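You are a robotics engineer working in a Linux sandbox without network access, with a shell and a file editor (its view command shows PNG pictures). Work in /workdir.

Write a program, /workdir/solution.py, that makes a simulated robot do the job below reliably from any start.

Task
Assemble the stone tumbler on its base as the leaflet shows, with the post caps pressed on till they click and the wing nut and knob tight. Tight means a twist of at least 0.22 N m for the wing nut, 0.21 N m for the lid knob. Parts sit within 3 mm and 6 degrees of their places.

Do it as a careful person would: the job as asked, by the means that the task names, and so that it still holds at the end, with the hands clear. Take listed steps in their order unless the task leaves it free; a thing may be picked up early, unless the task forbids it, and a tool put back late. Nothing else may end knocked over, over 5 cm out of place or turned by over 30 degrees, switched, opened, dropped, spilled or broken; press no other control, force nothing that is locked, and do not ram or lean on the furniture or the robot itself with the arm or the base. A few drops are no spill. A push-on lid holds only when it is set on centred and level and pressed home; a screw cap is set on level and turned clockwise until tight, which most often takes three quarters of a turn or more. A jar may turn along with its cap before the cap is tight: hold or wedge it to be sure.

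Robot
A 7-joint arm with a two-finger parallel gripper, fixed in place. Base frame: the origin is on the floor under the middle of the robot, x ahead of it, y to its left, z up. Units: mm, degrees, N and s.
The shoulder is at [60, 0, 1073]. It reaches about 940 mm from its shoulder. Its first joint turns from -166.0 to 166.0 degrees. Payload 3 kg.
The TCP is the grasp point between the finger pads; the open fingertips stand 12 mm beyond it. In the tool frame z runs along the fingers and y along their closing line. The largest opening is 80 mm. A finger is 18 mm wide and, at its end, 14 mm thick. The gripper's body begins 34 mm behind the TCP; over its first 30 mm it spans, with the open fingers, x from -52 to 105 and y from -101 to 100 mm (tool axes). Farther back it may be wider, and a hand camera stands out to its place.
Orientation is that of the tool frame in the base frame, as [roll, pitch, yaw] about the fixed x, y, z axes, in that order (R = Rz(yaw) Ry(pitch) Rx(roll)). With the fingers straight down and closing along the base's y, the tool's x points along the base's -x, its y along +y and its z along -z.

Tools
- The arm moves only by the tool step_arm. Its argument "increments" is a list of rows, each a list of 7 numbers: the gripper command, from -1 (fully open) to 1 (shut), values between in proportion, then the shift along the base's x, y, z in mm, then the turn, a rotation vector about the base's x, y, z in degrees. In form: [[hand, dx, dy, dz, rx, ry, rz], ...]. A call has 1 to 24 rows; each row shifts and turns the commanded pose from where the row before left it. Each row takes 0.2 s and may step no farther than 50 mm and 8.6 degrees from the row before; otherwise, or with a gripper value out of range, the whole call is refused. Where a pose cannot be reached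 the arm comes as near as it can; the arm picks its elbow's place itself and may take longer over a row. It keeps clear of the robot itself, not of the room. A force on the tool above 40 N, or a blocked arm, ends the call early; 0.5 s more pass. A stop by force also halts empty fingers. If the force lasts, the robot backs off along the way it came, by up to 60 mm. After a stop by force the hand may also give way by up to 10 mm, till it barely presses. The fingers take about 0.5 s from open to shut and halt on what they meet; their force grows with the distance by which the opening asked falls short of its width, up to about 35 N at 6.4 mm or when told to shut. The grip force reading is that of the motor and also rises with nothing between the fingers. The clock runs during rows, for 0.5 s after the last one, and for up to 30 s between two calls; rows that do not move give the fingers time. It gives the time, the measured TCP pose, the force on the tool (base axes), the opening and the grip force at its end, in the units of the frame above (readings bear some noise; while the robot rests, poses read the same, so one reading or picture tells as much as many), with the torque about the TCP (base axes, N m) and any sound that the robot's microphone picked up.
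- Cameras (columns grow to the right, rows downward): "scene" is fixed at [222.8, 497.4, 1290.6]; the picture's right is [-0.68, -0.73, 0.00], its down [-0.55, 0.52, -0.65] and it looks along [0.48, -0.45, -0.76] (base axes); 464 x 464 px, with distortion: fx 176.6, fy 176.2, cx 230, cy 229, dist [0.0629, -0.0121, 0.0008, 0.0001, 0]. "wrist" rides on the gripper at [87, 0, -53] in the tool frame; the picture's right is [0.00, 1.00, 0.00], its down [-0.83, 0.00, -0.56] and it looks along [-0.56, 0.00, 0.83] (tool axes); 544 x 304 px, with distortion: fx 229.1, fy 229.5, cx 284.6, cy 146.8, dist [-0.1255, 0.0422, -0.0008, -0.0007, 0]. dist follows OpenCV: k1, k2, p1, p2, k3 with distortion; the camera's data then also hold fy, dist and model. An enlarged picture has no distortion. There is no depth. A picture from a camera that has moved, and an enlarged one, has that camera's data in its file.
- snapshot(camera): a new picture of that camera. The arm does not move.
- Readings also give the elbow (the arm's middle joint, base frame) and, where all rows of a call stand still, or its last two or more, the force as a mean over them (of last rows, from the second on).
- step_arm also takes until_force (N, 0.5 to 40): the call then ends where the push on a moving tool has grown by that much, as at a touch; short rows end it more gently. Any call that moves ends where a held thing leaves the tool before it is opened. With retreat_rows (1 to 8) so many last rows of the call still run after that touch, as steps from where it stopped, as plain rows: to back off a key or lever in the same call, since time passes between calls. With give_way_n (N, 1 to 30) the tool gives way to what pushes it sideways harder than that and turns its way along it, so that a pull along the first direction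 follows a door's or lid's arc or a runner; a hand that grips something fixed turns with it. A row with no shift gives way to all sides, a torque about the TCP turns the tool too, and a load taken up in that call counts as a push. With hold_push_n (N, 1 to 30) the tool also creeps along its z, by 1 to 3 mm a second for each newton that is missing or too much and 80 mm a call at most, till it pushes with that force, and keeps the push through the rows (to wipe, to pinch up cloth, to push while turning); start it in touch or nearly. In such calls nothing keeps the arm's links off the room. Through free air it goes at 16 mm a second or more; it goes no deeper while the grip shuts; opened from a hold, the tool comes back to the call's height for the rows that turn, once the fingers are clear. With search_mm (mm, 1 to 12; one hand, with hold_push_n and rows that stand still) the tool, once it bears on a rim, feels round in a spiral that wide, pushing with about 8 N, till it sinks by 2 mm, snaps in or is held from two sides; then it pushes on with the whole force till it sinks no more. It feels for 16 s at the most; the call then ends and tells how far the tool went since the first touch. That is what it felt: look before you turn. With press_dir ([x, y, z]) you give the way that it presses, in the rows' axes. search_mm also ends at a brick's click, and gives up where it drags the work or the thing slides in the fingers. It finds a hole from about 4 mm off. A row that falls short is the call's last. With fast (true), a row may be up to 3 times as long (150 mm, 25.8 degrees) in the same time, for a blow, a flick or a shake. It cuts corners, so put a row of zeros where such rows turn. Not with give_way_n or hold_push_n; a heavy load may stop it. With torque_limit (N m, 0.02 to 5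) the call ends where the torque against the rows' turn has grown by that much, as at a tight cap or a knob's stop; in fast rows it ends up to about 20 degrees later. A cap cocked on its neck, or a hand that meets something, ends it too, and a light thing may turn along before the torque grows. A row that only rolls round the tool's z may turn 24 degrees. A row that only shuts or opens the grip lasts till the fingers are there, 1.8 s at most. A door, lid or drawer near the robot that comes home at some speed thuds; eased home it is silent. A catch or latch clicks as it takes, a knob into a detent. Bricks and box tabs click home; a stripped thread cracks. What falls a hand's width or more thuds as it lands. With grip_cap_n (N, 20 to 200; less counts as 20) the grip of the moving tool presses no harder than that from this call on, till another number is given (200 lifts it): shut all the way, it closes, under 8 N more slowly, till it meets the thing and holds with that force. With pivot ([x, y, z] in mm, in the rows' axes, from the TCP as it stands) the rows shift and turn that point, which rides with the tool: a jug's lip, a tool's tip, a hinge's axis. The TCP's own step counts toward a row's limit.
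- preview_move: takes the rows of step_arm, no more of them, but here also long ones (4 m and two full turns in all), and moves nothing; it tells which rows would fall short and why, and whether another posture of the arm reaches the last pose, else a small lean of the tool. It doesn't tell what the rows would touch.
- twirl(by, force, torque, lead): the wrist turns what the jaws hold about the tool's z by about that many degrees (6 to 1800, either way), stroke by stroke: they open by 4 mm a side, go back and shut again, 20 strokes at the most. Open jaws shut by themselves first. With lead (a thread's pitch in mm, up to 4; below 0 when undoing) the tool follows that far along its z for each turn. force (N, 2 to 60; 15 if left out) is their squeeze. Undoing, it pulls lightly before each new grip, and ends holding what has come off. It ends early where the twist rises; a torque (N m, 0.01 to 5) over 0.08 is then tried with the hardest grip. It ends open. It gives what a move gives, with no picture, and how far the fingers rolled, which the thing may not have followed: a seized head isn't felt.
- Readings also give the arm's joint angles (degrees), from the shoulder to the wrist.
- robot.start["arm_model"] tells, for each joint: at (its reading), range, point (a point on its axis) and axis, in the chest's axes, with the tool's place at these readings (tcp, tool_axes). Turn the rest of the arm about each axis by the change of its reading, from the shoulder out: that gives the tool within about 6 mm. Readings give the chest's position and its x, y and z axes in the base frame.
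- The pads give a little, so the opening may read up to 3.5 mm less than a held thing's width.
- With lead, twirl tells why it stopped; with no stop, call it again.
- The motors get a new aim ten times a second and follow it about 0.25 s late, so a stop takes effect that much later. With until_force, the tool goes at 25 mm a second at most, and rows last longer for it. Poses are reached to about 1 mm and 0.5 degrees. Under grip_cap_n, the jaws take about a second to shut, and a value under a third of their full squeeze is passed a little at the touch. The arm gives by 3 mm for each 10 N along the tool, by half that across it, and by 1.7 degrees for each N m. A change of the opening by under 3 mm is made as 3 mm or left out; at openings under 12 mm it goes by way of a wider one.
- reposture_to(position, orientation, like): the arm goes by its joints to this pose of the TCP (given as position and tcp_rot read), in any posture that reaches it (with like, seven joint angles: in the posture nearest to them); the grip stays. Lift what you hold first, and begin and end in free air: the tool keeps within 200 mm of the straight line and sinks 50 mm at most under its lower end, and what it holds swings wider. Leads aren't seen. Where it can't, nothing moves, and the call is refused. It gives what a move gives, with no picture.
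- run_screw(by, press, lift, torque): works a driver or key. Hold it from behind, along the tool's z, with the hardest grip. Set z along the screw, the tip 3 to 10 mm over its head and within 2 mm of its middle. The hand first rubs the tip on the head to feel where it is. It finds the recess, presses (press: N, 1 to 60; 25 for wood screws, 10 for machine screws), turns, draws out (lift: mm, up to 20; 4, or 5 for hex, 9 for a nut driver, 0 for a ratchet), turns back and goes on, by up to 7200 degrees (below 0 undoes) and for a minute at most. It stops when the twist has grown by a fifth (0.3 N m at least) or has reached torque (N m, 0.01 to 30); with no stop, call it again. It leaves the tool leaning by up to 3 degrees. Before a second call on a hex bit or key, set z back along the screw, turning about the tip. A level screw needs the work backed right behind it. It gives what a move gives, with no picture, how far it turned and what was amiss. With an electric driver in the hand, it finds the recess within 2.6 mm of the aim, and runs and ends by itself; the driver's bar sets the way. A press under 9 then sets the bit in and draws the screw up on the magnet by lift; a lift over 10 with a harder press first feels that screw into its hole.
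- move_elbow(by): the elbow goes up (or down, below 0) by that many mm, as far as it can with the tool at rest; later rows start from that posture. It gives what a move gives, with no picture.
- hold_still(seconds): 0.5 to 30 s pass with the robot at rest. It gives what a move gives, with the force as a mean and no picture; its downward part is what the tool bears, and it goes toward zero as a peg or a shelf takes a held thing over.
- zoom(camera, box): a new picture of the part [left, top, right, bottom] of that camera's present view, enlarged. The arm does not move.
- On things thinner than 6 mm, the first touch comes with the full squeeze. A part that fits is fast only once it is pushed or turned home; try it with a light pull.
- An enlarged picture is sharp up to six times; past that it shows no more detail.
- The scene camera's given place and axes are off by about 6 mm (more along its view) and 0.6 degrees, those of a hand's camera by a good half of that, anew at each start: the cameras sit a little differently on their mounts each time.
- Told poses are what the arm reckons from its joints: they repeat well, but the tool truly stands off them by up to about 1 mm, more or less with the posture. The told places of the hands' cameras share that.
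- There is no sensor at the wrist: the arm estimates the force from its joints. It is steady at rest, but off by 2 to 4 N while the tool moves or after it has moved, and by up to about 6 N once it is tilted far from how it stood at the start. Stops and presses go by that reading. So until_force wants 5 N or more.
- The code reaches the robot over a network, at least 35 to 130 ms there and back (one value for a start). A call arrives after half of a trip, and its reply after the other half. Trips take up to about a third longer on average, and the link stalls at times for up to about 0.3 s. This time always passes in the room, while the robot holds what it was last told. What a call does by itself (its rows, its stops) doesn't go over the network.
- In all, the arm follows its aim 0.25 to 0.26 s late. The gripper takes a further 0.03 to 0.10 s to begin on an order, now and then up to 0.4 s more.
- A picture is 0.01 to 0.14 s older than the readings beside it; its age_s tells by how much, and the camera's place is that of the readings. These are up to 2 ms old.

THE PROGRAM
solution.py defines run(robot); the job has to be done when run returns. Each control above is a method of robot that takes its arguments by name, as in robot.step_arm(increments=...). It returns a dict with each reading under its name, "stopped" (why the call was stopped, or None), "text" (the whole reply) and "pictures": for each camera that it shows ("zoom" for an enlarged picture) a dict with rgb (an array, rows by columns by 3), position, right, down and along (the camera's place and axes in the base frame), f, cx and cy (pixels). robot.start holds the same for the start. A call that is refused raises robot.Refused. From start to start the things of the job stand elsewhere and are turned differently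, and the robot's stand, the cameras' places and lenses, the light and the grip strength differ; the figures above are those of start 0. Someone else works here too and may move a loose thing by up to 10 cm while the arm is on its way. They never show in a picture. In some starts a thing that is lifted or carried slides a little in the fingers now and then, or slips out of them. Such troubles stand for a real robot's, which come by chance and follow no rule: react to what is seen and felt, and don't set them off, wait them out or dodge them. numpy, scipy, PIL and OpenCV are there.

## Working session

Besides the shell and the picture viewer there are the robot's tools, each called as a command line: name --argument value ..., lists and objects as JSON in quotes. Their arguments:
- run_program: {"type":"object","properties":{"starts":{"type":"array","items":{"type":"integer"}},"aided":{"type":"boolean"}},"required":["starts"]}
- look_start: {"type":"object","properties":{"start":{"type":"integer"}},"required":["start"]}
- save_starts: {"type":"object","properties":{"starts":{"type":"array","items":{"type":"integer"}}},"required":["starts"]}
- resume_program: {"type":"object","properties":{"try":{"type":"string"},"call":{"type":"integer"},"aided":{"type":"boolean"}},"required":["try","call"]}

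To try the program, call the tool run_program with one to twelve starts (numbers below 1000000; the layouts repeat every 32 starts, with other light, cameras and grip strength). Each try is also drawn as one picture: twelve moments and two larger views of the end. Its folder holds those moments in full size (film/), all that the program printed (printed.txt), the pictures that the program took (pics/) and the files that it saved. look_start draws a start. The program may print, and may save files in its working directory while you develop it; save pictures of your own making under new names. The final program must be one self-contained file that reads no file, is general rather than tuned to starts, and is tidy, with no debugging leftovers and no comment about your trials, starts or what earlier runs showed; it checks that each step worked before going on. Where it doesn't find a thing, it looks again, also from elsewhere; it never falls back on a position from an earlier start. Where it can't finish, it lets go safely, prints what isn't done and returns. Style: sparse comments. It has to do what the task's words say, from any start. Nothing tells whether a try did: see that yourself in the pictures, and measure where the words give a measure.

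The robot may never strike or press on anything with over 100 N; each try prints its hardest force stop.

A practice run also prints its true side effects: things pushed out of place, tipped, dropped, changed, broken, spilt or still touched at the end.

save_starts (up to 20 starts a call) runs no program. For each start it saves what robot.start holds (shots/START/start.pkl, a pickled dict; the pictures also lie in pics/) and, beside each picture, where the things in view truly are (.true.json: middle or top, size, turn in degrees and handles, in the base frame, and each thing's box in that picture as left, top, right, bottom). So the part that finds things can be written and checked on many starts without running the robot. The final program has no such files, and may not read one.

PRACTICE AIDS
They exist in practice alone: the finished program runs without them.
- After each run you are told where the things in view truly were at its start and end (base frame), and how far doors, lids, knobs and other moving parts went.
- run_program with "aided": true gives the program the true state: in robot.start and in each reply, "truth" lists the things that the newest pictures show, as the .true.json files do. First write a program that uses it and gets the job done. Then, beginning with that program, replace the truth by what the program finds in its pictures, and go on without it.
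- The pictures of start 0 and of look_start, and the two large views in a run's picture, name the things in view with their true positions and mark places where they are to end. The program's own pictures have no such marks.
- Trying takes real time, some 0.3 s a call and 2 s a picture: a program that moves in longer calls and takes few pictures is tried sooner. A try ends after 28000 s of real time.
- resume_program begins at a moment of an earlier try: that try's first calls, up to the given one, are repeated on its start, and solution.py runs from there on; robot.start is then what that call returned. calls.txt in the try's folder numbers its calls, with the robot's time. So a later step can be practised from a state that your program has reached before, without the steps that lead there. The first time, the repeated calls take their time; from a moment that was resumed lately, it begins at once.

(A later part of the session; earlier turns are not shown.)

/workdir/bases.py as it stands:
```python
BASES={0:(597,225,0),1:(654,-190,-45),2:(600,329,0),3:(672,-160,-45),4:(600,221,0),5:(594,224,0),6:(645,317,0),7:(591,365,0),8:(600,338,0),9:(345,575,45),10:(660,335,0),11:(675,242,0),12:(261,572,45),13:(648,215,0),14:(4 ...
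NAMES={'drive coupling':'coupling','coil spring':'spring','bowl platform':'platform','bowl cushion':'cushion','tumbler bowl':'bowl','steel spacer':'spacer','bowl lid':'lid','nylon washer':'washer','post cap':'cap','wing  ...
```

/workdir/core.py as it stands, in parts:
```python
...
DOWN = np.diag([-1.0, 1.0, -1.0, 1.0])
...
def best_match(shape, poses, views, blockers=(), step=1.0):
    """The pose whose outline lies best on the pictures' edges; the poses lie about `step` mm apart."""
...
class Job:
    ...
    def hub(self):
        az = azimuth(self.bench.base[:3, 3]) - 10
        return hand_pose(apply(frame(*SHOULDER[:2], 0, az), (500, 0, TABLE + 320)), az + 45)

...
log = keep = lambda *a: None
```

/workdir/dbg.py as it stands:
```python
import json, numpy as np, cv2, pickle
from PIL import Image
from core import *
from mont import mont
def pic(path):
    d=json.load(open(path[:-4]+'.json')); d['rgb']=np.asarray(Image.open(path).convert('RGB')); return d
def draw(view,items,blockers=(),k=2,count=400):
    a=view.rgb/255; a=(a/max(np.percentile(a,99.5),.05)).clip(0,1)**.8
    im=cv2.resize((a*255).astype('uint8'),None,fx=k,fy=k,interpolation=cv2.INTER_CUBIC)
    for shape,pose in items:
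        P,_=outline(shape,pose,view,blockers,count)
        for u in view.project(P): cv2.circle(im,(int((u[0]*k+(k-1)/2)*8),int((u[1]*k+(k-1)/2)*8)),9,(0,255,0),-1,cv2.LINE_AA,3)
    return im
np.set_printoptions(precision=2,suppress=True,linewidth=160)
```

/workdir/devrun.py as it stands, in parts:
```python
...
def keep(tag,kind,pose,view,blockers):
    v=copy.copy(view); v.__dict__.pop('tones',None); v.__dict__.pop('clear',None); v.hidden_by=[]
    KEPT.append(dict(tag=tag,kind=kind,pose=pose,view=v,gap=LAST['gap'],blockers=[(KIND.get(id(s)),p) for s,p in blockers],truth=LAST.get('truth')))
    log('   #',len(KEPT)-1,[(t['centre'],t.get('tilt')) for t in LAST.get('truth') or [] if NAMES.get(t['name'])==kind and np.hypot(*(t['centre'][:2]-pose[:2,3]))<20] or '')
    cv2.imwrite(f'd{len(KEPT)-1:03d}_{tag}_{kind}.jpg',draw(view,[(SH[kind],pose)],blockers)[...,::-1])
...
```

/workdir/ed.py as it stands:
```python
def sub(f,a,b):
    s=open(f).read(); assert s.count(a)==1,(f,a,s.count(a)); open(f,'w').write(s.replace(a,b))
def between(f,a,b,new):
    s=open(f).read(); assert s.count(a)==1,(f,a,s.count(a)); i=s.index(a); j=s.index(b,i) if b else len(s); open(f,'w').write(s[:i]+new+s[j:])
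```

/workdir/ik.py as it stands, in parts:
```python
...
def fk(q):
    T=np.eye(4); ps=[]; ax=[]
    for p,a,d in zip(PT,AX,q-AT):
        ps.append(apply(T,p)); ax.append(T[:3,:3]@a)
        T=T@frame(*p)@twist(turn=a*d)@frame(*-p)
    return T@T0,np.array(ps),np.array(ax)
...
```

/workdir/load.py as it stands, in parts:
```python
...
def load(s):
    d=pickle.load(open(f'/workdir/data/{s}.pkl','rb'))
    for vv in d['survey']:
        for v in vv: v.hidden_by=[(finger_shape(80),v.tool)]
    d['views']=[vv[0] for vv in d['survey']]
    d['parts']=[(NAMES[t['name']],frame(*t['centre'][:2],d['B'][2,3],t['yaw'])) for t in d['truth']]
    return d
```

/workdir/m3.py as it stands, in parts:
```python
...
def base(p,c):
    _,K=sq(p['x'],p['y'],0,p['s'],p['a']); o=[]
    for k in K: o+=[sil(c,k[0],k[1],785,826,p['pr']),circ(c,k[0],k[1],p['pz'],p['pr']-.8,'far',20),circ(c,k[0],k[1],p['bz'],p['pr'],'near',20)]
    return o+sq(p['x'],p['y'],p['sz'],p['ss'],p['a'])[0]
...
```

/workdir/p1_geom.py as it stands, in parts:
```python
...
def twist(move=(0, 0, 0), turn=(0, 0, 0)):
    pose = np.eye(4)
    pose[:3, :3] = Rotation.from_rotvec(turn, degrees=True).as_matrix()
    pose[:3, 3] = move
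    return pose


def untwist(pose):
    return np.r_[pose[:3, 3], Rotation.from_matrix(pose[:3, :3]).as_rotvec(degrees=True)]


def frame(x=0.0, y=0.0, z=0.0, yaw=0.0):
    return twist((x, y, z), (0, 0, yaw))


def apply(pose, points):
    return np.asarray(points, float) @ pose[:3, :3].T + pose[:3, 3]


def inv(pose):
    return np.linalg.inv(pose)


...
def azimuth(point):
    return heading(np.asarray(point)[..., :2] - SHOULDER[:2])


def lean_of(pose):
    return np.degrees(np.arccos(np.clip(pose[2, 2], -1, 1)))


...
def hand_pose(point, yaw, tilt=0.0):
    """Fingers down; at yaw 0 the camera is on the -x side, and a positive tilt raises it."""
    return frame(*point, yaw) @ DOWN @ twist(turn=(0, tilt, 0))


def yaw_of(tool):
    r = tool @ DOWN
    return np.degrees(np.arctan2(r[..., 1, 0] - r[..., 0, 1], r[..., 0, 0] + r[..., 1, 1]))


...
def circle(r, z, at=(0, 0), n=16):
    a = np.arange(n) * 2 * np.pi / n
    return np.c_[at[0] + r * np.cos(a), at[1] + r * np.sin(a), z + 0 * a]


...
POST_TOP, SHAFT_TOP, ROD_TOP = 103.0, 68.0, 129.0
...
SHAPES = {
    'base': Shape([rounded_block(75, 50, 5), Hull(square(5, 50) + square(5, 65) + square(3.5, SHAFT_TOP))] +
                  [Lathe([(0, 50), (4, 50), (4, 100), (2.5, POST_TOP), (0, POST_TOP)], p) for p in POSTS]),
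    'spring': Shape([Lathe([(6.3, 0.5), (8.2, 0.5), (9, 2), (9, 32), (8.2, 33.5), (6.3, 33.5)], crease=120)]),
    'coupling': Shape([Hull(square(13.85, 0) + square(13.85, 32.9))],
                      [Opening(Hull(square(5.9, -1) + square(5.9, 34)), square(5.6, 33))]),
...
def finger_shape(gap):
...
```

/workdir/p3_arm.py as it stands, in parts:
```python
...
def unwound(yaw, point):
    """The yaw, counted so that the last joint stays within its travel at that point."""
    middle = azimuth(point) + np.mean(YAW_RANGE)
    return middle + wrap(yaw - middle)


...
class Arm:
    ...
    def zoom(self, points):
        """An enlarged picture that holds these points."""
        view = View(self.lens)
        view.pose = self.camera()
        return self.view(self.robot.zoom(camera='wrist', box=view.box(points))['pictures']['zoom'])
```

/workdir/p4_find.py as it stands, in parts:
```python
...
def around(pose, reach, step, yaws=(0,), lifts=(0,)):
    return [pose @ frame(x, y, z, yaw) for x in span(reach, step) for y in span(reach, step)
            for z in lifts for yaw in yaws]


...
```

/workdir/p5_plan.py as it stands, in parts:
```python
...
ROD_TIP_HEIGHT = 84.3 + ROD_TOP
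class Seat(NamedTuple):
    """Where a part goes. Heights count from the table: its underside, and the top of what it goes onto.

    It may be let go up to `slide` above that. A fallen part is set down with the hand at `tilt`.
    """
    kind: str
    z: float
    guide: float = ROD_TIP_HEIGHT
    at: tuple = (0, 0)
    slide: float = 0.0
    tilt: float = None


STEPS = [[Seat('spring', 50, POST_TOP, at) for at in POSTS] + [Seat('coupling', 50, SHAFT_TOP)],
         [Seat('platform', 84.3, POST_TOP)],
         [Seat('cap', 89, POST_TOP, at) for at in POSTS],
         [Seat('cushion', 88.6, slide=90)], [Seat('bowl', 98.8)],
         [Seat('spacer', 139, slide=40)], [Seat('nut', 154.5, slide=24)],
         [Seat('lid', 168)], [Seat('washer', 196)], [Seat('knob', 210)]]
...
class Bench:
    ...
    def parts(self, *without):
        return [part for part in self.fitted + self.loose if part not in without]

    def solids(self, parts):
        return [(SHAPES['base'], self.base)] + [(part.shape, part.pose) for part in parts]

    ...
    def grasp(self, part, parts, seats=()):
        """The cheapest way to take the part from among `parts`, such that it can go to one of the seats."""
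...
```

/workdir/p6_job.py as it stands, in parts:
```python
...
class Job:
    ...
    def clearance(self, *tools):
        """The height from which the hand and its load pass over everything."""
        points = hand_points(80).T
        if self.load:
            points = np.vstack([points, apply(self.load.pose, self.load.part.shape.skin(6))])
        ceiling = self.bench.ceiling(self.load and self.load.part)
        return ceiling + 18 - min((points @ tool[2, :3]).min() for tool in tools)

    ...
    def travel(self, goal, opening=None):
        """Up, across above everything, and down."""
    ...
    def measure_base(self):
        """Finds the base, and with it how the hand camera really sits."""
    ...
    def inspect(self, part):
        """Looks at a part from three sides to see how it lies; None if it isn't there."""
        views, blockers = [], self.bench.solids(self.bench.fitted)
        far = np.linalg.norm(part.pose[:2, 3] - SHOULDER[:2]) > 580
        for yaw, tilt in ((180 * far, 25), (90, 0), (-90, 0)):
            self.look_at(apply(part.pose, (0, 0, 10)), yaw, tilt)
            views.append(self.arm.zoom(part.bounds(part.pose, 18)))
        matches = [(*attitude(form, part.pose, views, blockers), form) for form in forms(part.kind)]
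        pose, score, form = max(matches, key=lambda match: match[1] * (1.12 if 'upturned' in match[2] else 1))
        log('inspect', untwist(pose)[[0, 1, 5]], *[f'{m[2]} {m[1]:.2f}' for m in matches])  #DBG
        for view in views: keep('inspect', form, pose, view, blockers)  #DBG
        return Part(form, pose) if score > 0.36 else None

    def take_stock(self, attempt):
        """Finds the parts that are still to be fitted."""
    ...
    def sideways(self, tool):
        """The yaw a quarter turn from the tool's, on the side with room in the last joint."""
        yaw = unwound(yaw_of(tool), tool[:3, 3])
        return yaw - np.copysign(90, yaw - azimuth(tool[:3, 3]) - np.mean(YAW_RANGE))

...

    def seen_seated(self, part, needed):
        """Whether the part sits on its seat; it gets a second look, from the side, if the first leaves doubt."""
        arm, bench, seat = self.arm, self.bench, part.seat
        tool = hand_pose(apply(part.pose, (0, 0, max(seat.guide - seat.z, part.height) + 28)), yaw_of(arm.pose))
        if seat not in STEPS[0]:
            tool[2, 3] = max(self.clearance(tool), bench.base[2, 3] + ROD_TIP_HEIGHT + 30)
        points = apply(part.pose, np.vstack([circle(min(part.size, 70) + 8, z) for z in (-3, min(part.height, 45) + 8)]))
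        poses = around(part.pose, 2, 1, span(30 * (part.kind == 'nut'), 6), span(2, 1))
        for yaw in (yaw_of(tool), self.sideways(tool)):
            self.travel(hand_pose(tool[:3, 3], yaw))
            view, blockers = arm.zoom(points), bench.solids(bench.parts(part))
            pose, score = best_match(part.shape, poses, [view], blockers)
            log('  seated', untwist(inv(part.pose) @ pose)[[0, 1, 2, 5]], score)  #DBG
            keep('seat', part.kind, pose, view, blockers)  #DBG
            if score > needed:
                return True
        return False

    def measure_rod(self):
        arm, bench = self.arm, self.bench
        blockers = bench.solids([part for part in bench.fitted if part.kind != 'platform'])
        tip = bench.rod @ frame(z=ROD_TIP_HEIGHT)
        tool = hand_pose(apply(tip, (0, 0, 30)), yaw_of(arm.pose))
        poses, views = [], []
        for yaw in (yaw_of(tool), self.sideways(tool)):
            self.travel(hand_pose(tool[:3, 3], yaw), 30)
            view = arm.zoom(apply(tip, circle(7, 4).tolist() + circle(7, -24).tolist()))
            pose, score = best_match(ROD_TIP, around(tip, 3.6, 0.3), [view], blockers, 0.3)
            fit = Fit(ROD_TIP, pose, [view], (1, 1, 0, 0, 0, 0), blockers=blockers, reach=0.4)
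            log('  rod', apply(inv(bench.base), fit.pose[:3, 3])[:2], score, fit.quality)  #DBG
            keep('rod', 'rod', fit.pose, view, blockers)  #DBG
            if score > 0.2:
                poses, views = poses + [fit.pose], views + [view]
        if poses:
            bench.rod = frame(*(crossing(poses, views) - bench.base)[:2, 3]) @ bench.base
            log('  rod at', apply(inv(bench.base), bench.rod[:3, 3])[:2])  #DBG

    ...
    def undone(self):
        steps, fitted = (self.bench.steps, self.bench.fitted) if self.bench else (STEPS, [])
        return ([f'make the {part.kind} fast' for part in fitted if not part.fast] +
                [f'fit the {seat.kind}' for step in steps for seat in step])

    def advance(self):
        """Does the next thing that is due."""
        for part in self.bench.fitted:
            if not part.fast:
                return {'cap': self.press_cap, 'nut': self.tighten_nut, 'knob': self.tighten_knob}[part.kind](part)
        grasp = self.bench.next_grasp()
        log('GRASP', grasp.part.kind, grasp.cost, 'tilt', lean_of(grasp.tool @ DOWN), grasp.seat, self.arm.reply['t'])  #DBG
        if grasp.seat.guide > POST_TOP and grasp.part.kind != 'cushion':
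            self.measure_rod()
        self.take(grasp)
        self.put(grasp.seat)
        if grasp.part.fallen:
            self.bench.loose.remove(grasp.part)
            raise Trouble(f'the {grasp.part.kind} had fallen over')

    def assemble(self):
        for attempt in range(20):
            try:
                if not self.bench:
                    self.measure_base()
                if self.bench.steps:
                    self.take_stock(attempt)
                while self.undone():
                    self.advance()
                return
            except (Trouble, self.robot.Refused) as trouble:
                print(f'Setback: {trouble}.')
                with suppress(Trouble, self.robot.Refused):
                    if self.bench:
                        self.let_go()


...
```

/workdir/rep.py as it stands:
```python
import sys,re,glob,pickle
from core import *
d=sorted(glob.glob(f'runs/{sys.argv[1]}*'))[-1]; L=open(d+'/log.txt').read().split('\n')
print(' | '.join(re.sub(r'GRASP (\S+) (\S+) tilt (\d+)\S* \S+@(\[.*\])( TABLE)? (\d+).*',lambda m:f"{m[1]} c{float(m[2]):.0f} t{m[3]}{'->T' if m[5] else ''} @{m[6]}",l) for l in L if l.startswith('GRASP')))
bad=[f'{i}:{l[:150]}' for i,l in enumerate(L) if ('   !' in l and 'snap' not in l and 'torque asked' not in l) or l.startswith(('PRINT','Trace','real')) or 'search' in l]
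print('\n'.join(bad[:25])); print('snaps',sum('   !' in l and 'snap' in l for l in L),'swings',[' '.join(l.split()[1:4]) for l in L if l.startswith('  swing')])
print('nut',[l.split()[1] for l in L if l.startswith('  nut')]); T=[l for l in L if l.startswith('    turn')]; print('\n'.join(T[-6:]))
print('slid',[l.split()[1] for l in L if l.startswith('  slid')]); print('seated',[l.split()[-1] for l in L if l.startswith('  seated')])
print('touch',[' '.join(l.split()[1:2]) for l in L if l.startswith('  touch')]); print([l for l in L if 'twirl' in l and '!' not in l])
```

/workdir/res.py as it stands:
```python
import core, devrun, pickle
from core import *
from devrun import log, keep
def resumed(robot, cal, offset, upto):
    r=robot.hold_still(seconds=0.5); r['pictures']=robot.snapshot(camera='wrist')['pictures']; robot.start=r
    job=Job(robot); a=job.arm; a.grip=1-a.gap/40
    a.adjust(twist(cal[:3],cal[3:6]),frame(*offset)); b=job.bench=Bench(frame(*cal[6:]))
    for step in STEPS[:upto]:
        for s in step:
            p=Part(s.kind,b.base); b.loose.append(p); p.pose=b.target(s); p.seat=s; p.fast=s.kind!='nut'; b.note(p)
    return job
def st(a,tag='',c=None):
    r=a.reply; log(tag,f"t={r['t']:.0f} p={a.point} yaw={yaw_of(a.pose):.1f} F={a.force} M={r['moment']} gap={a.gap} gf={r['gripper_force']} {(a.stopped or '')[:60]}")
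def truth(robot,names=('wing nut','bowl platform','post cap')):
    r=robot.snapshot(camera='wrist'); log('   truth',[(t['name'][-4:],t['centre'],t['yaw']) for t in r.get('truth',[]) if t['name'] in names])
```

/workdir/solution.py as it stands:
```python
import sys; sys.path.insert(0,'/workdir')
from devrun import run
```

```bash
cd /workdir && python3 - <<'E'
from ed import *
between('p6_job.py','''    def seen_seated''','''    def measure_rod''','''    def seen_seated(self, part, needed):
        """Whether the part sits on its seat; it gets a second look, from the side, if the first leaves doubt.

        A ring may hang askew on a shoulder of the rod instead. The next part pushes it home, as its own height shows.
        """
        arm, bench, seat = self.arm, self.bench, part.seat
        tool = hand_pose(apply(part.pose, (0, 0, max(seat.guide - seat.z, part.height) + 28)), yaw_of(arm.pose))
        if seat not in STEPS[0]:
            tool[2, 3] = max(self.clearance(tool), bench.base[2, 3] + ROD_TIP_HEIGHT + 30)
        points = apply(part.pose, np.vstack([circle(min(part.size, 70) + 8, z)
                                             for z in (-3, min(part.height, 45) + 8 + seat.snag)]))
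        choices = [around(part.pose, 2, 1, span(30 * (part.kind == 'nut'), 6), span(2, 1))]
        if seat.snag:
            choices.append([pose @ twist(turn=(a, b, 0)) for pose in around(part.pose, 2, 1, lifts=seat.snag + span(6, 2))
                            for a in span(18, 6) for b in span(18, 6)])
        for yaw in (yaw_of(tool), self.sideways(tool)):
            self.travel(hand_pose(tool[:3, 3], yaw))
            view, blockers = arm.zoom(points), bench.solids(bench.parts(part))
            for poses in choices:
                pose, score = best_match(part.shape, poses, [view], blockers)
                log('  seated', untwist(inv(part.pose) @ pose), score)  #DBG
                keep('seat', part.kind, pose, view, blockers)  #DBG
                if score > needed:
                    return True
        return False

''')
sub('p5_plan.py','''    It may be let go up to `slide` above that. A fallen part is set down with the hand at `tilt`.
''','''    It may be let go up to `slide` above that, and can then catch at `snag`. A fallen part is set down with the hand at `tilt`.
''')
sub('p5_plan.py','''    tilt: float = None
''','''    tilt: float = None
    snag: float = 0.0
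''')
sub('p5_plan.py',"Seat('cushion', 88.6, slide=90)","Seat('cushion', 88.6, slide=90, snag=41)")
sub('p5_plan.py',"Seat('spacer', 139, slide=40)","Seat('spacer', 139, slide=40, snag=11)")
sub('p6_job.py',"if grasp.seat.guide > POST_TOP and grasp.part.kind != 'cushion':","if grasp.seat.guide > POST_TOP:")
between('p6_job.py','''    def assemble''','''                with suppress(Trouble, self.robot.Refused)''','''    def assemble(self):
        """Works on until the job is done, or until eight setbacks in a row have brought it no further."""
        setbacks = Counter()
        while max(setbacks.values(), default=0) < 8:
            try:
                if not self.bench:
                    self.measure_base()
                if self.bench.steps:
                    self.take_stock(sum(setbacks.values()))
                while self.undone():
                    self.advance()
                return
            except (Trouble, self.robot.Refused) as trouble:
                print(f'Setback: {trouble}.')
                setbacks[tuple(self.undone())] += 1
''')
E
sh build.sh; cat > t25.py <<'E'
from dbg import *
import pickle
K=pickle.load(open('runs/047_start1/kept.pkl','rb'))
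for i in (58,59,60,61):
    k=K[i]; v=k['view']; v.hidden_by=[(finger_shape(round(k['gap'])),v.tool)]; P=frame(652.7,-191.9,730.3+88.6,0)
    bl=[(SHAPES[n],p) for n,p in k['blockers'] if n]
    poses=[pose @ twist(turn=(a, b, 0)) for pose in around(P, 2, 1, lifts=41 + span(6, 2)) for a in span(18, 6) for b in span(18, 6)]
    pose,s=best_match(SHAPES['cushion'],poses,[v],bl); print(np.round(untwist(inv(P)@pose)),s)
E
python3 t25.py; sed -n 160,177p p4_find.py
```

```text
[ 0.  1. 37.  6. 12.  0.] 0.8412478945734795
[-2.  0. 43.  6. 18.  0.] 0.836747543205662
[-2.  2. 43. 12. 18.  0.] 0.8546762294873188
[-2. -1. 41.  6. 18.  0.] 0.849486250053336
            sightings.append((inv(fit.pose) @ view.pose, view.told, np.linalg.cholesky(np.linalg.inv(spread)).T))
        for view in [] if first else finger_views:
            view.pose, view.hidden_by = view.told @ mount, []
            fingers.append((apply(inv(view.pose) @ view.tool, sight_fingers(view)), inv(view.tool) @ view.told))

        def offsets(mount):
            return np.array([apply(bracket @ mount, seen) for seen, bracket in fingers]).reshape(-1, 3)

        def misfit(x):
            mount = twist(x[:3], x[3:6])
            errors = [weight @ untwist(seen @ inv(told @ mount) @ frame(*x[6:])) for seen, told, weight in sightings]
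            return np.r_[np.concatenate(errors), (offsets(mount) / (1, 1, 0.15)).ravel(),
                         x[:3] / 8, x[3:6] / 0.6, (x[8] - TABLE) / 0.7]

        result = least_squares(misfit, np.r_[untwist(mount), base[:3, 3], heading(base[:2, 0])], loss='soft_l1')
        mount, base = twist(result.x[:3], result.x[3:6]), frame(*result.x[6:])
        log('cal', result.x, np.abs(result.fun).max(), np.sqrt((result.fun ** 2).mean()), offsets(mount).ravel())  #DBG
    return mount, frame(*offsets(mount).mean(0)[:2].clip(-1.2, 1.2)), base
```

```bash
cd /workdir && cat > exp.py <<'E'
import core, devrun
from core import *
from devrun import log
from res import *
def main(robot):
    job=resumed(robot,[-0.97,-1.85,-2.99,-0.04,-0.06,0.41,652.68,-191.91,730.35,-45.22],(0.36,0.64),4)
    job.bench.fitted[-1].fast=True
    truth(robot,('bowl cushion',))
    log('seen',job.seen_seated(job.bench.fitted[-1],0.3))
    job.assemble(); job.travel(job.hub()); log('undone',job.undone(),job.arm.heard)
def run(robot): devrun.run(robot,main)
E
printf "import sys; sys.path.insert(0,'/workdir')\nfrom exp import run\n" > solution.py
```

```text
(no output)
```

resume_program --try "047_start1" --call 289 --aided true

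```text
start 1: the program ran to its end; ended at 529 s after 2 calls; force stops 0; side effects: none; picture: runs/048_start1/film.png
truly, at the start (base frame, mm): drive coupling middle [561.0, -58.0, 746.0], turned 56.0 degrees; coil spring middle [438.0, -260.0, 747.0], turned -131.0 degrees; coil spring middle [737.0, -41.0, 747.0], turned -151.0 degrees; coil spring middle [457.0, -125.0, 747.0], turned -142.0 degrees; coil spring middle [751.0, -301.0, 747.0], turned -147.0 degrees; bowl platform middle [543.0, -413.0, 794.0], turned 66.0 degrees; bowl cushion middle [359.0, -351.0, 735.0], turned 156.0 degrees; tumbler bowl middle [830.0, -176.0, 767.0], turned 46.0 degrees; steel spacer middle [298.0, -288.0, 735.0], turned -144.0 degrees; bowl lid middle [765.0, 97.0, 744.0], turned 36.0 degrees; nylon washer middle [508.0, -102.0, 735.0], turned 176.0 degrees; post cap middle [467.0, -295.0, 740.0], turned 174.0 degrees; post cap middle [434.0, -163.0, 740.0], turned -76.0 degrees; post cap middle [650.0, -316.0, 740.0], turned 55.0 degrees; post cap middle [598.0, -308.0, 740.0], turned 120.0 degrees; wing nut middle [314.0, -208.0, 739.0], turned 11.0 degrees
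truly, at the end (base frame, mm): bowl platform middle [653.0, -193.0, 878.0], turned 45.0 degrees; bowl cushion middle [653.0, -193.0, 864.0], turned 155.0 degrees; tumbler bowl middle [830.0, -176.0, 767.0], turned 46.0 degrees; steel spacer middle [298.0, -288.0, 735.0], turned -144.0 degrees; bowl lid middle [765.0, 97.0, 744.0], turned 36.0 degrees; nylon washer middle [508.0, -102.0, 735.0], turned 176.0 degrees; post cap middle [723.0, -193.0, 829.0], turned -176.0 degrees; post cap middle [653.0, -122.0, 829.0], turned -17.0 degrees; post cap middle [582.0, -193.0, 829.0], turned 103.0 degrees; post cap middle [653.0, -264.0, 829.0], turned 120.0 degrees; wing nut middle [314.0, -208.0, 739.0], turned 11.0 degrees; lid knob middle [364.0, -230.0, 739.0], turned 135.0 degrees; leaflet middle [936.0, -350.0, 863.0], turned -137.0 degrees
0.06,0.41,652.68,-191.91,730.35,-45.22],(0.36,0.64),4)
  File "/workdir/res.py", line 6, in resumed
    job=Job(robot); a=job.arm; a.grip=1-a.gap/40
  File "/workdir/core.py", line 1227, in __init__
    self.robot, self.arm = robot, Arm(robot)
                                  ~~~^^^^^^^
  File "/workdir/core.py", line 553, in __init__
    self.linkage = Linkage(robot.start)
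                   ~~~~~~~^^^^^^^^^^^^^
  File "/workdir/core.py", line 509, in __init__
    model, chest = start['arm_model'], np.array(start['chest position'])
                   ~~~~~^^^^^^^^^^^^^
KeyError: 'arm_model'
```

```bash
cd /workdir && head -8 runs/048*/log.txt | cut -c1-150; grep -A22 'GRASP bowl' runs/048*/log.txt | grep -v '#' | cut -c1-150; python3 rep.py 048
```

```text
Traceback (most recent call last):
  File "/workdir/devrun.py", line 31, in run
    try: (main or core.run)(Spy(robot))
         ~~~~~~~~~~~~~~~~~~^^^^^^^^^^^^
  File "/workdir/exp.py", line 6, in main
    job=resumed(robot,[-0.97,-1.85,-2.99,-0.04,-0.06,0.41,652.68,-191.91,730.35,-45.22],(0.36,0.64),4)
  File "/workdir/res.py", line 6, in resumed
    job=Job(robot); a=job.arm; a.grip=1-a.gap/40

0:Traceback (most recent call last):
19:real 1 {'hold_still': [1, 0.5], 'snapshot': [1, 0.5]}
snaps 0 swings []
nut []

slid []
seated []
touch []
[]
```

```bash
cd /workdir && sed -i "s|; robot.start=r$|; r['arm_model']=pickle.load(open('/workdir/shots/15/start.pkl','rb'))['arm_model']; robot.start=r|" res.py && grep -n arm_model res.py | cut -c1-80
```

```text
5:    r=robot.hold_still(seconds=0.5); r['pictures']=robot.snapshot(camera='wris
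```

resume_program --try "047_start1" --call 289 --aided true

```text
start 1: the program ran to its end; ended at 1689 s after 638 calls; force stops 0; side effects: none; picture: runs/049_start1/film.png
truly, at the start (base frame, mm): drive coupling middle [561.0, -58.0, 746.0], turned 56.0 degrees; coil spring middle [438.0, -260.0, 747.0], turned -131.0 degrees; coil spring middle [737.0, -41.0, 747.0], turned -151.0 degrees; coil spring middle [457.0, -125.0, 747.0], turned -142.0 degrees; coil spring middle [751.0, -301.0, 747.0], turned -147.0 degrees; bowl platform middle [543.0, -413.0, 794.0], turned 66.0 degrees; bowl cushion middle [359.0, -351.0, 735.0], turned 156.0 degrees; tumbler bowl middle [830.0, -176.0, 767.0], turned 46.0 degrees; steel spacer middle [298.0, -288.0, 735.0], turned -144.0 degrees; bowl lid middle [765.0, 97.0, 744.0], turned 36.0 degrees; nylon washer middle [508.0, -102.0, 735.0], turned 176.0 degrees; post cap middle [467.0, -295.0, 740.0], turned 174.0 degrees; post cap middle [434.0, -163.0, 740.0], turned -76.0 degrees; post cap middle [650.0, -316.0, 740.0], turned 55.0 degrees; post cap middle [598.0, -308.0, 740.0], turned 120.0 degrees; wing nut middle [314.0, -208.0, 739.0], turned 11.0 degrees
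truly, at the end (base frame, mm): coil spring middle [653.0, -265.0, 797.0], turned -131.0 degrees; coil spring middle [582.0, -193.0, 797.0], turned -152.0 degrees; bowl platform middle [653.0, -193.0, 878.0], turned 44.0 degrees; tumbler bowl middle [653.0, -192.0, 866.0], turned 26.0 degrees; bowl lid middle [654.0, -192.0, 912.0], turned 37.0 degrees; nylon washer middle [653.0, -193.0, 931.0], turned 156.0 degrees; post cap middle [582.0, -193.0, 830.0], turned 103.0 degrees; post cap middle [653.0, -264.0, 829.0], turned 120.0 degrees; lid knob middle [653.0, -193.0, 945.0], turned 105.0 degrees
Setback: the arm stopped on its way: out of reach, approached as far as the arm can.
Setback: the arm is blocked.
Setback: the arm stopped on its way: out of reach, approached as far as the arm can.
Setback: the arm stopped on its way: stopped in row 6: the held thing left the tool; the commanded pose is now the measured one.
```

```bash
cd /workdir && head -8 runs/049*/log.txt | cut -c1-150; grep -A22 'GRASP bowl' runs/049*/log.txt | grep -v '#' | cut -c1-150; python3 rep.py 049
```

```text
   truth [('hion', [653.0, -193.0, 864.0], 155.0)]
  seated [-2.  2.  2.  0.  0. -0.] 0.02
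   # 0 [([653.0, -193.0, 864.0], 18)]
  seated [ 0. -1. 43. -6. 18. -0.] 0.80
   # 1 [([653.0, -193.0, 864.0], 18)]
seen True
found washer [ 508.07 -101.2   -45.22] 0.84
found bowl [ 830.59 -174.21  -45.22] 0.74
GRASP bowl 2.73 tilt 40.00 bowl@[0 0] 566.00
  rod [ 0.92 -0.07] 0.55 0.60
  rod [-0.03  0.96] 0.39 0.42
  rod at [-0.02 -0.05]
   ! 38 step_arm None  [777.4, -217.9, 978.3] [-11.2, 69.2, 12.4, 24.2, -42.1, 104.2, -62.8] ['out of reach, approached as far as the arm can']
PRINT Setback: the arm stopped on its way: out of reach, approached as far as the arm can.
  swing 1 69.52 45.31 [[ -6.  72. -10.  19. -22. 104. -67.]] [-10.  69.   6.  24. -36. 104. -64.]
found knob [ 364.39 -227.93  -45.22] 0.85
found washer [ 508.07 -101.2   -45.22] 0.81
found bowl [ 830.59 -174.21  -45.22] 0.74
found lid [765.52  97.57 -45.22] 0.68
found nut [ 313.21 -206.52   10.01] 0.52
found spacer [ 296.11 -286.88  -45.22] 0.51
GRASP bowl 3.21 tilt 40.00 bowl@[0 0] 636.10
  rod [-0.02 -0.18] 0.50 0.66
  rod [0.01 0.62] 0.36 0.40
  rod at [ 0.02 -0.17]
  sight bowl [-0.51 -1.4  -0.  ] 0.72 0.94 0.61
  sight bowl [-0.18 -0.3  -0.  ] 0.74 0.87 0.65
  crossing [-0.39 -0.75]
   ! 79 step_arm stopped in row 2: the arm was blocked (hand on something outside); the commanded pose is now the measured one  [810.4, -104.9, 878.8]
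PRINT Setback: the arm is blocked.
   ! 80 move_elbow None  [810.3, -104.8, 877.5] [-38.6, 48.3, 32.1, 101.8, -12.9, 0.8, -205.2] ['out of reach, approached as far as the arm can']
  swing 2 1.53 2.58 [[ -39.   36.   34.  104.    2.    9. -209.]] [ -43.   38.   38.  104.   -9.   10. -205.]
  swing 1 2.24 2.45 [[-161.  -41.  150.   84.    3.   40. -138.]] [-148.  -49.  132.   83.   25.   42. -150.]
  swing 1 2.11 1.37 [[-164.  -34.  144.  101.   11.   30. -155.]] [-162.  -34.  142.  101.   13.   30. -156.]
  swing 0 2.22 2.22 [] [-160.  -28.  128.  117.   34.   24. -187.]
   ! 99 step_arm None  [540.5, -431.1, 977.3] [-163.8, -28.5, 121.4, 119.7, 47.8, 26.4, -208.8] ['out of reach, approached as far as the arm can']
PRINT Setback: the arm stopped on its way: out of reach, approached as far as the arm can.
  swing 1 3.35 3.35 [[-164.  -23.  128.  122.   38.   22. -203.]] [-164.  -28.  121.  120.   48.   26. -209.]
  swing 2 3.31 1.72 [[-162.  -40.  156.   84.   -3.   41. -132.]] [-148.  -47.  136.   84.   18.   43. -143.]
  swing 1 2.64 2.64 [[-164.  -41.  146.   88.   12.   36. -151.]] [-153.  -48.  130.   87.   32.   40. -162.]
--
GRASP bowl 3.53 tilt 40.00 bowl@[0 0] 751.40
  swing 2 5.21 2.40 [[-164.  -46.  163.   64.   29.   91.   38.]] [-158.  -52.  142.   61.   44.   97.   33.]
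  rod [0.78 0.93] 0.54 0.67
  swing 1 2.20 0.92 [[-152.  -28.  128.  107.   27.   58.   10.]] [-149.  -31.  124.  107.   30.   59.    9.]
  rod [0.98 1.7 ] 0.37 0.42
  rod at [0.99 0.94]
  swing 1 2.71 2.71 [[-164.  -23.  143.  108.   17.   55.  -74.]] [-148.  -31.  123.  106.   31.   59.  -82.]
  sight bowl [ 0.58 -0.45 -0.  ] 0.76 0.83 0.72
  swing 2 1.78 1.13 [[-164.  -38.  151.   83.   19.   65.    3.]] [-158.  -46.  132.   79.   34.   70.   -4.]
  sight bowl [ 0.62  0.08 -0.  ] 0.71 0.81 0.65
  crossing [ 0.12 -0.25]
  gap 5.40 [-0.2   0.8   0.76]
  held [ 0.04  0.45  0.77  0.36 -0.09  0.77] 0.63 0.65
   ! 165 step_arm stopped in row 6: the held thing left the tool; the commanded pose is now the measured one  [766.9, -142.8, 954.9] [-150.4, -64.3, 1
PRINT Setback: the arm stopped on its way: stopped in row 6: the held thing left the tool; the commanded pose is now the measured one.
  swing 1 1.37 0.44 [[-160.  -54.  142.   64.   -8.   82.  -71.]] [-158.  -56.  137.   63.   -4.   82.  -73.]
  swing 1 2.33 2.56 [[-158.  -41.  151.   84.    1.   40. -134.]] [-145.  -49.  132.   83.   23.   43. -145.]
  swing 1 1.63 0.76 [[-160.  -29.  144.  107.    5.   28. -147.]] [-158.  -30.  142.  106.    8.   29. -150.]
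--
GRASP bowl 2.58 tilt 40.00 bowl@[0 0] 850.20
  rod [ 0.25 -0.02] 0.57 0.69
  rod [0.33 0.12] 0.68 0.58
  rod at [ 0.33 -0.02]
  sight bowl [-0.49 -0.83 -0.  ] 0.76 0.84 0.67
  sight bowl [ 0.37 -0.12 -0.  ] 0.72 0.86 0.61
  crossing [ 0.2  -0.42]
  gap 5.00 [-0.57 -0.79  0.65]
  held [ 0.02  0.64  0.56  0.35 -0.15 -0.69] 0.52 0.65
  held [ 0.03  0.52  0.17  1.17  0.05 -0.5 ] 0.56 0.67
  slid 1.63
  touch 2.59 [ 2.1 -1.1  1.5]
  put bowl@[0 0] lift 0.00 at [-0.31 -0.04 -0.17  0.06 -0.18 -0.18] [ 2.5 -0.6  1.9]
  seated [-1. -1.  1.  0.  0. -0.] 0.68
GRASP spacer 1.26 tilt 12.00 spacer@[0 0] 908.90
  rod [ 0.18 -0.07] 0.69 0.60
bowl c3 t40 @566 | bowl c3 t40 @636 | bowl c4 t40 @751 | bowl c3 t40 @850 | spacer c1 t12 @908 | nut c2 t12 @957 | lid c0 t0 @1444 | washer c0 t6 @1492 | knob c2 t0 @1537
18:   ! 38 step_arm None  [777.4, -217.9, 978.3] [-11.2, 69.2, 12.4, 24.2, -42.1, 104.2, -62.8] ['out of reach, approached as far as the arm can']
19:PRINT Setback: the arm stopped on its way: out of reach, approached as far as the arm can.
38:   ! 79 step_arm stopped in row 2: the arm was blocked (hand on something outside); the commanded pose is now the measured one  [810.4, -104.9, 878.8]
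39:PRINT Setback: the arm is blocked.
40:   ! 80 move_elbow None  [810.3, -104.8, 877.5] [-38.6, 48.3, 32.1, 101.8, -12.9, 0.8, -205.2] ['out of reach, approached as far as the arm can']
45:   ! 99 step_arm None  [540.5, -431.1, 977.3] [-163.8, -28.5, 121.4, 119.7, 47.8, 26.4, -208.8] ['out of reach, approached as far as the arm can']
46:PRINT Setback: the arm stopped on its way: out of reach, approached as far as the arm can.
78:   ! 165 step_arm stopped in row 6: the held thing left the tool; the commanded pose is now the measured one  [766.9, -142.8, 954.9] [-150.4, -64.3, 1
79:PRINT Setback: the arm stopped on its way: stopped in row 6: the held thing left the tool; the commanded pose is now the measured one.
392:real 1117 {'hold_still': [1, 0.5], 'snapshot': [37, 20.400000000000006], 'step_arm': [491, 815.5000000000003], 'zoom': [73, 36.900000000000006], 'repo
snaps 0 swings ['1 69.52 45.31', '2 1.53 2.58', '1 2.24 2.45', '1 2.11 1.37', '0 2.22 2.22', '1 3.35 3.35', '2 3.31 1.72', '1 2.64 2.64', '1 2.40 2.20', '1 13.58 13.58', '4 11.44 1.95', '1 2.18 1.20', '2 5.21 2.40', '1 2.20 0.92', '1 2.71 2.71', '2 1.78 1.13', '1 1.37 0.44', '1 2.33 2.56', '1 1.63 0.76', '0 1.15 1.15', '1 15.58 15.58', '4 14.33 0.03', '1 1.23 0.05', '1 2.20 0.18', '1 0.50 0.17']
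nut ['154.50', '154.50', '154.50', '153.50', '153.50', '152.50', '152.50', '151.50', '151.50', '150.50', '150.50', '150.50', '150.50', '149.50', '149.50', '148.50', '148.50']
    turn 16.06 0.59 0.31 [ 1.02 -2.83 -0.9 ] 16.90 36.20 [ 0.14 -0.87] False
    turn 4.06 0.58 0.45 [ 1.32 -0.37 -0.73] 16.90 36.10 [ 0.19 -0.97] False
    turn -7.94 0.72 0.48 [-2.11 -2.14 -2.  ] 17.30 36.60 [ 0.26 -0.91] False
    turn -19.94 1.01 0.82 [ 1.08 -4.8  -3.13] 18.00 35.80 [ 0.11 -0.97] False
    turn 167.06 -0.03 -0.03 [ 0.62 -2.04  0.05] 16.90 35.60 [ 0.08 -0.93] False
    turn 155.06 0.77 0.54 [ 0.12  0.23 -0.45] 18.40 36.40 [ 0.11 -0.98] False
slid ['1.63', '0.31', '0.13', '0.07', '0.02', '0.05']
seated ['0.02', '0.80', '0.68', '0.80', '0.73', '0.83', '0.80', '0.93']
touch ['2.59', '5.20', '2.70', '2.60']
['  twirl 1020.00 [ 653.13 -192.26  951.4 ] [ 0.22 -0.9   0.04]', '  twirl 451.00 [ 651.78 -192.51  950.39] [ 0.66 -0.34 -2.13]', "real 1117 {'hold_still': [1, 0.5], 'snapshot': [37, 20.400000000000006], 'step_arm': [491, 815.5000000000003], 'zoom': [73, 36.900000000000006], 'reposture_to': [33, 19.9], 'move_elbow': [1, 1.3], 'twirl': [2, 143.7]}"]
```

```bash
cd /workdir && sed -n '38p' runs/049*/log.txt; sed -n '39p' runs/049*/log.txt | cut -c140-; cat > t26.py <<'E'
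from ik import *
np.set_printoptions(precision=1)
T=pickle.load(open('runs/049_start1/trace.pkl','rb')); B=frame(652.68,-191.91,730.35,-45.22)
for n,k,t,q,p in T:
    if 35<=n<=38 or 72<=n<=84:
        P,ps,ax=fk(np.array(q)); print(n,k[:4],t,q,p,'yaw-az',round(unwound(yaw_of(P),P[:3,3])-azimuth(P[:3,3])),'lean',round(lean_of(P@DOWN)))
        if n==79:
            L=inv(B)@P; print(L); print('cam',apply(L,(92,0,-64)),'ends',apply(L,[(0,100,-60),(0,-100,-60)]),'flange',apply(L,(0,0,-207)),'wrist',apply(inv(B),ps[5]))
E
python3 t26.py; ls runs/049_start1/pics | sed -n 20,30p; ls runs/049_start1/*bowl*
```

```text
  crossing [-0.39 -0.75]
4.9, 878.8] [-57.4, 64.2, 53.7, 94.4, -74.0, 15.8, -164.8] []
35 step 589.1 [-39.7, 20.1, 23.7, 108.3, -9.9, 53.6, -56.3] [652.8, -191.3, 974.7] yaw-az 63 lean 0
37 step 590.4 [-39.8, 19.7, 23.8, 108.3, -9.7, 54.0, -56.4] [652.5, -190.7, 978.4] yaw-az 63 lean 0
38 step 594.6 [-11.2, 69.2, 12.4, 24.2, -42.1, 104.2, -62.8] [777.4, -217.9, 978.3] yaw-az 70 lean 35
73 step 649.3 [-44.8, 21.0, 29.5, 107.8, -12.4, 54.3, -54.7] [654.5, -190.4, 977.6] yaw-az 63 lean 0
74 step 653.3 [-24.3, 43.8, 29.5, 74.5, -43.4, 65.9, -89.2] [810.9, -104.2, 977.8] yaw-az 113 lean 20
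76 step 660.4 [-59.8, 61.0, 57.3, 96.7, -69.5, 18.7, -167.3] [809.3, -104.9, 916.4] yaw-az 203 lean 40
77 step 661.8 [-58.4, 63.6, 54.9, 95.3, -73.0, 17.0, -165.4] [809.0, -105.1, 886.6] yaw-az 203 lean 40
79 step 663.6 [-57.4, 64.2, 53.7, 94.4, -74.0, 15.8, -164.8] [810.4, -104.9, 878.8] yaw-az 203 lean 40
[[  0.4   0.9   0.3  49.8]
 [  0.7  -0.5   0.6 173.5]
 [  0.6   0.   -0.8 148.6]
 [  0.    0.    0.    1. ]]
cam [ 63.4 199.  256.9] ends [[116.7  90.2 195.2]
 [-56.5 190.1 193.5]] flange [-18.2  58.3 306.5] wrist [-30.1  -9.7 251.8]
80 move 665.6 [-38.6, 48.3, 32.1, 101.8, -12.9, 0.8, -205.2] [810.3, -104.8, 877.5] yaw-az 203 lean 40
81 step 667.6 [-50.1, 42.1, 44.8, 102.4, -28.4, 11.4, -191.3] [809.9, -105.0, 977.3] yaw-az 203 lean 40
82 step 668.8 [-50.1, 42.2, 44.8, 102.4, -28.4, 11.4, -191.3] [810.0, -104.9, 977.3] yaw-az 203 lean 40
83 repo 670.7 [-43.1, 37.9, 37.9, 103.6, -9.1, 9.5, -205.1] [810.0, -104.5, 977.5] yaw-az 203 lean 40
84 repo 671.5 [-43.1, 37.8, 37.8, 103.6, -9.2, 9.5, -205.0] [810.0, -104.7, 977.6] yaw-az 203 lean 40
354_wrist.png
357_wrist.json
357_wrist.png
360_wrist.json
360_wrist.png
363_zoom.json
363_zoom.png
367_zoom.json
367_zoom.png
375_wrist.json
375_wrist.png
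runs/049_start1/d006_table_bowl.jpg
runs/049_start1/d007_table_bowl.jpg
runs/049_start1/d010_table_bowl.jpg
runs/049_start1/d011_table_bowl.jpg
runs/049_start1/d012_held_bowl.jpg
runs/049_start1/d015_table_bowl.jpg
runs/049_start1/d016_table_bowl.jpg
runs/049_start1/d017_held_bowl.jpg
runs/049_start1/d018_held_bowl.jpg
runs/049_start1/d019_seat_bowl.jpg
```

```bash
cd /workdir && python3 - <<'E'
import re,glob
for d in ('042','043','049'):
    out=[];g=None
    for l in open(glob.glob(f'runs/{d}*/log.txt')[0]):
        if l.startswith('  nut'):
            if g: out.append(round(max(x-min(g[:i+1]) for i,x in enumerate(g)),1))
            g=[]
        elif l.startswith('    turn'): g.append(float(l.split(']')[1].split()[0]))
    out.append(round(max(x-min(g[:i+1]) for i,x in enumerate(g)),1)); print(d,out)
E
sed -n '/    def rate_seat/,$p' p5_plan.py
```

```text
042 [0.0, 0.0, 0.0, 0.0, 0.0, 0.0, 0.0, 0.0, 0.0, 0.0, 0.0, 0.0, 0.0]
043 [0.0, 0.0, 0.0, 0.0, 0.0, 0.0, 0.2, 0.0, 0.0, 0.0, 0.0, 0.0, 0.0, 3.1]
049 [0.0, 0.0, 0.0, 0.0, 0.0, 0.0, 0.0, 0.0, 0.0, 0.0, 0.0, 0.0, 0.0, 0.0, 1.1, 1.5]
    def rate_seat(self, seat, tools, gap, parts):
        """Costs and lifts for letting go at the seat, with the tool at these poses in the seat's frame."""
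        tools = self.target(seat) @ tools
        cost, lift = self.terrain(self.target(seat), parts).rate(tools, gap, seat.slide)
        return cost + strain(raised(tools, seat.guide - seat.z + 20)), lift

    def grasp(self, part, parts, seats=()):
        """The cheapest way to take the part from among `parts`, such that it can go to one of the seats."""
        best, terrain = Grasp(np.inf, part), self.terrain(part.pose, parts)
        for hold in HOLDS[part.kind]:
            tools, own = hold.ways()
            allowed, useful = np.isin(YAWS, hold.yaws), own < best.cost
            if not useful.any():
                continue
            tools, cost = tools[useful], np.full((useful.sum(), len(YAWS)), np.inf)
            takes = (part.pose @ tools[:, allowed]).reshape(-1, 4, 4)
            taking = terrain.rate(takes, hold.opening)[0] + part.shunned(takes)
            cost[:, allowed] = own[useful, None] + taking.reshape(len(tools), -1)
            for seat in seats or [None]:
                useful = cost.min(1) < best.cost
                if seat and seat.guide and seat.kind == 'knob':
                    useful &= tools[:, 0, 2, 2] < -0.999
                if not useful.any():
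                    break
                total = cost[useful]
                if seat:
                    placing = self.rate_seat(seat, tools[useful].reshape(-1, 4, 4), hold.opening, parts)[0]
                    total = total + np.min([np.roll(placing.reshape(total.shape), k, 1) for k in fitting_turns(seat)], 0)
                tool = tools[useful].reshape(-1, 4, 4)[total.argmin()]
                best = cheapest([best, Grasp(total.min(), part, hold, tool, seat)])
        return best

    def righting(self, part):
        """A grasp that rolls a fallen part toward upright by tilting the hand, or else only gets it into the open."""
        parts, period, options = self.parts(part), LOOKS[part.form].period or 10, []
        hold = Hold(43 if part.kind == 'nut' else HOLDS[part.kind][0].width, part.height / 2, 0, floor=0.5)
        terrain, spots = self.terrain(part.pose, parts), list(self.free_spots(part))[:4]
        for (first, last), own in ROLLS.items():
            tools = TURNS[(YAWS + 180 * (last > first)) % (period if last != first else min(period, 180)) == 0] @ hold.tool(first)
            taking = own + terrain.rate(part.pose @ tools, hold.opening)[0] + part.shunned(part.pose @ tools)
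            for rank, spot in enumerate(spots if np.isfinite(taking.min()) else []):
                placing = self.rate_seat(spot, TURNS @ hold.tool(last), hold.opening, parts)[0].min() + rank / 2
                options.append(Grasp(taking.min() + placing, part, hold, tools[taking.argmin()], spot._replace(tilt=last)))
        return cheapest(options)

    def foreseen(self, part):
        """The cost of fitting this part as the last of its step."""
        seats = [seat for step in self.steps for seat in step]
        step = next(step for step in self.steps if part.kind in [seat.kind for seat in step])
        own = next(seat for seat in step if seat.kind == part.kind)
        done = [seat for seat in seats[:seats.index(step[-1]) + 1] if seat != own]
        waiting = [p for p in self.loose if p is not part and p.kind not in [seat.kind for seat in done]]
        return self.grasp(part, self.fitted + [Part(s.kind, self.target(s)) for s in done] + waiting, [own]).cost

    def next_grasp(self):
        """What to take next: a part for its seat, or one that has to go to a free spot on the table first."""
        for part in self.loose:
            if part.fallen:
                if np.isinf((grasp := self.righting(part)).cost):
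                    raise Trouble(f'there is no room to grip the {part.form}')
                return grasp
        step = self.steps[0]
        due = [part for part in self.loose if part.kind in [seat.kind for seat in step]]
        if not due:
            raise Trouble(f'the {step[0].kind} is nowhere to be seen')
        if step[0].kind in ('platform', 'bowl'):
            for part in self.loose:
                if part not in due and apart(part.pose, self.base) < 260 and (later := self.foreseen(part)) > AWKWARD:
                    clearing = self.clearing(part)
                    if clearing.cost < later - 2:
                        return clearing
        options = []
        for part in due:
            now = self.grasp(part, self.parts(part), [seat for seat in step if seat.kind == part.kind])
            later = self.foreseen(part) if len(due) > 1 and now.cost > 1 else now.cost
            if min(now.cost, later) > 2 * AWKWARD and (clearing := self.clearing(part)).cost < min(now.cost, later) - 4:
                return clearing
            options.append((now.cost - 0.9 * min(later, 30), now))
        best = min(options, key=lambda option: option[0])[1]
        best = best if np.isfinite(best.cost) else self.clearing(best.part)
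        if np.isinf(best.cost):
            raise Trouble(f'there is no room to grip the {step[0].kind}')
        return best

    def clearing(self, part):
        """A grasp that moves the part itself or the neighbour that is in its way."""
        options = [self.removal(part)]
        for other in self.loose:
            if options[0].cost > AWKWARD and other is not part and apart(other.pose, part.pose) < 130 + other.size:
                if self.grasp(part, self.parts(part, other)).cost < options[0].cost - 4:
                    options.append(self.removal(other, part))
        return cheapest(options)

    def removal(self, part, blocked=None):
        """A grasp that takes the part to a free spot; the cost includes that of then taking `blocked`."""
        if part.moves >= 3 or np.isinf(self.grasp(part, self.parts(part)).cost):
            return Grasp(np.inf)
        options = []
        for seat in self.free_spots(part, blocked):
            grasp = self.grasp(part, self.parts(part), [seat])
            if blocked and np.isfinite(grasp.cost):
                freed = self.grasp(blocked, self.parts(part, blocked) + [Part(part.kind, self.target(seat))])
                grasp = grasp._replace(cost=grasp.cost + freed.cost + 2)
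            options.append(grasp)
            if sum(np.isfinite(option.cost) for option in options) > 2 or grasp.cost < 4:
                break
        return cheapest(options)

    def free_spots(self, part, blocked=None):
        """Places on the table that are well clear of everything, the best first."""
        u, v = np.meshgrid(np.arange(-220 + part.size, 170, 10), np.arange(-335 + part.size, 330 + part.size, 10))
        spots = np.stack([u.ravel(), v.ravel()], 1)
        things = self.solids(self.parts(part)) + [(FIXTURES, self.base)]
        points = np.vstack([apply(inv(self.base) @ pose, shape.skin(6)) for shape, pose in things])
        room, tall = (KDTree(p[:, :2]).query(spots)[0] - part.size for p in (points, points[points[:, 2] > 45]))
        reach = np.linalg.norm(spots - apply(inv(self.base), SHOULDER)[:2], axis=1)
        merit = np.minimum(room, 45) + 0.3 * np.minimum(tall, 120) - 0.3 * np.maximum(np.abs(reach - 560) - 130, 0)
        if blocked:
            merit += 0.5 * np.minimum(np.linalg.norm(spots - (inv(self.base) @ blocked.pose)[:2, 3], axis=1) - part.size, 120)
        merit[room < 10] = -np.inf
        for _ in range(10):
            if np.isfinite(merit.max()):
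                spot = spots[merit.argmax()]
                merit[np.linalg.norm(spots - spot, axis=1) < 35] = -np.inf
                yield Seat(part.kind, 0, 0, tuple(spot))

    def note(self, part):
        """The part is now on its seat."""
        self.loose = [other for other in self.loose if other is not part]
        self.fitted.append(part)
        self.steps[0].remove(part.seat)
        self.steps = [step for step in self.steps if step]
```

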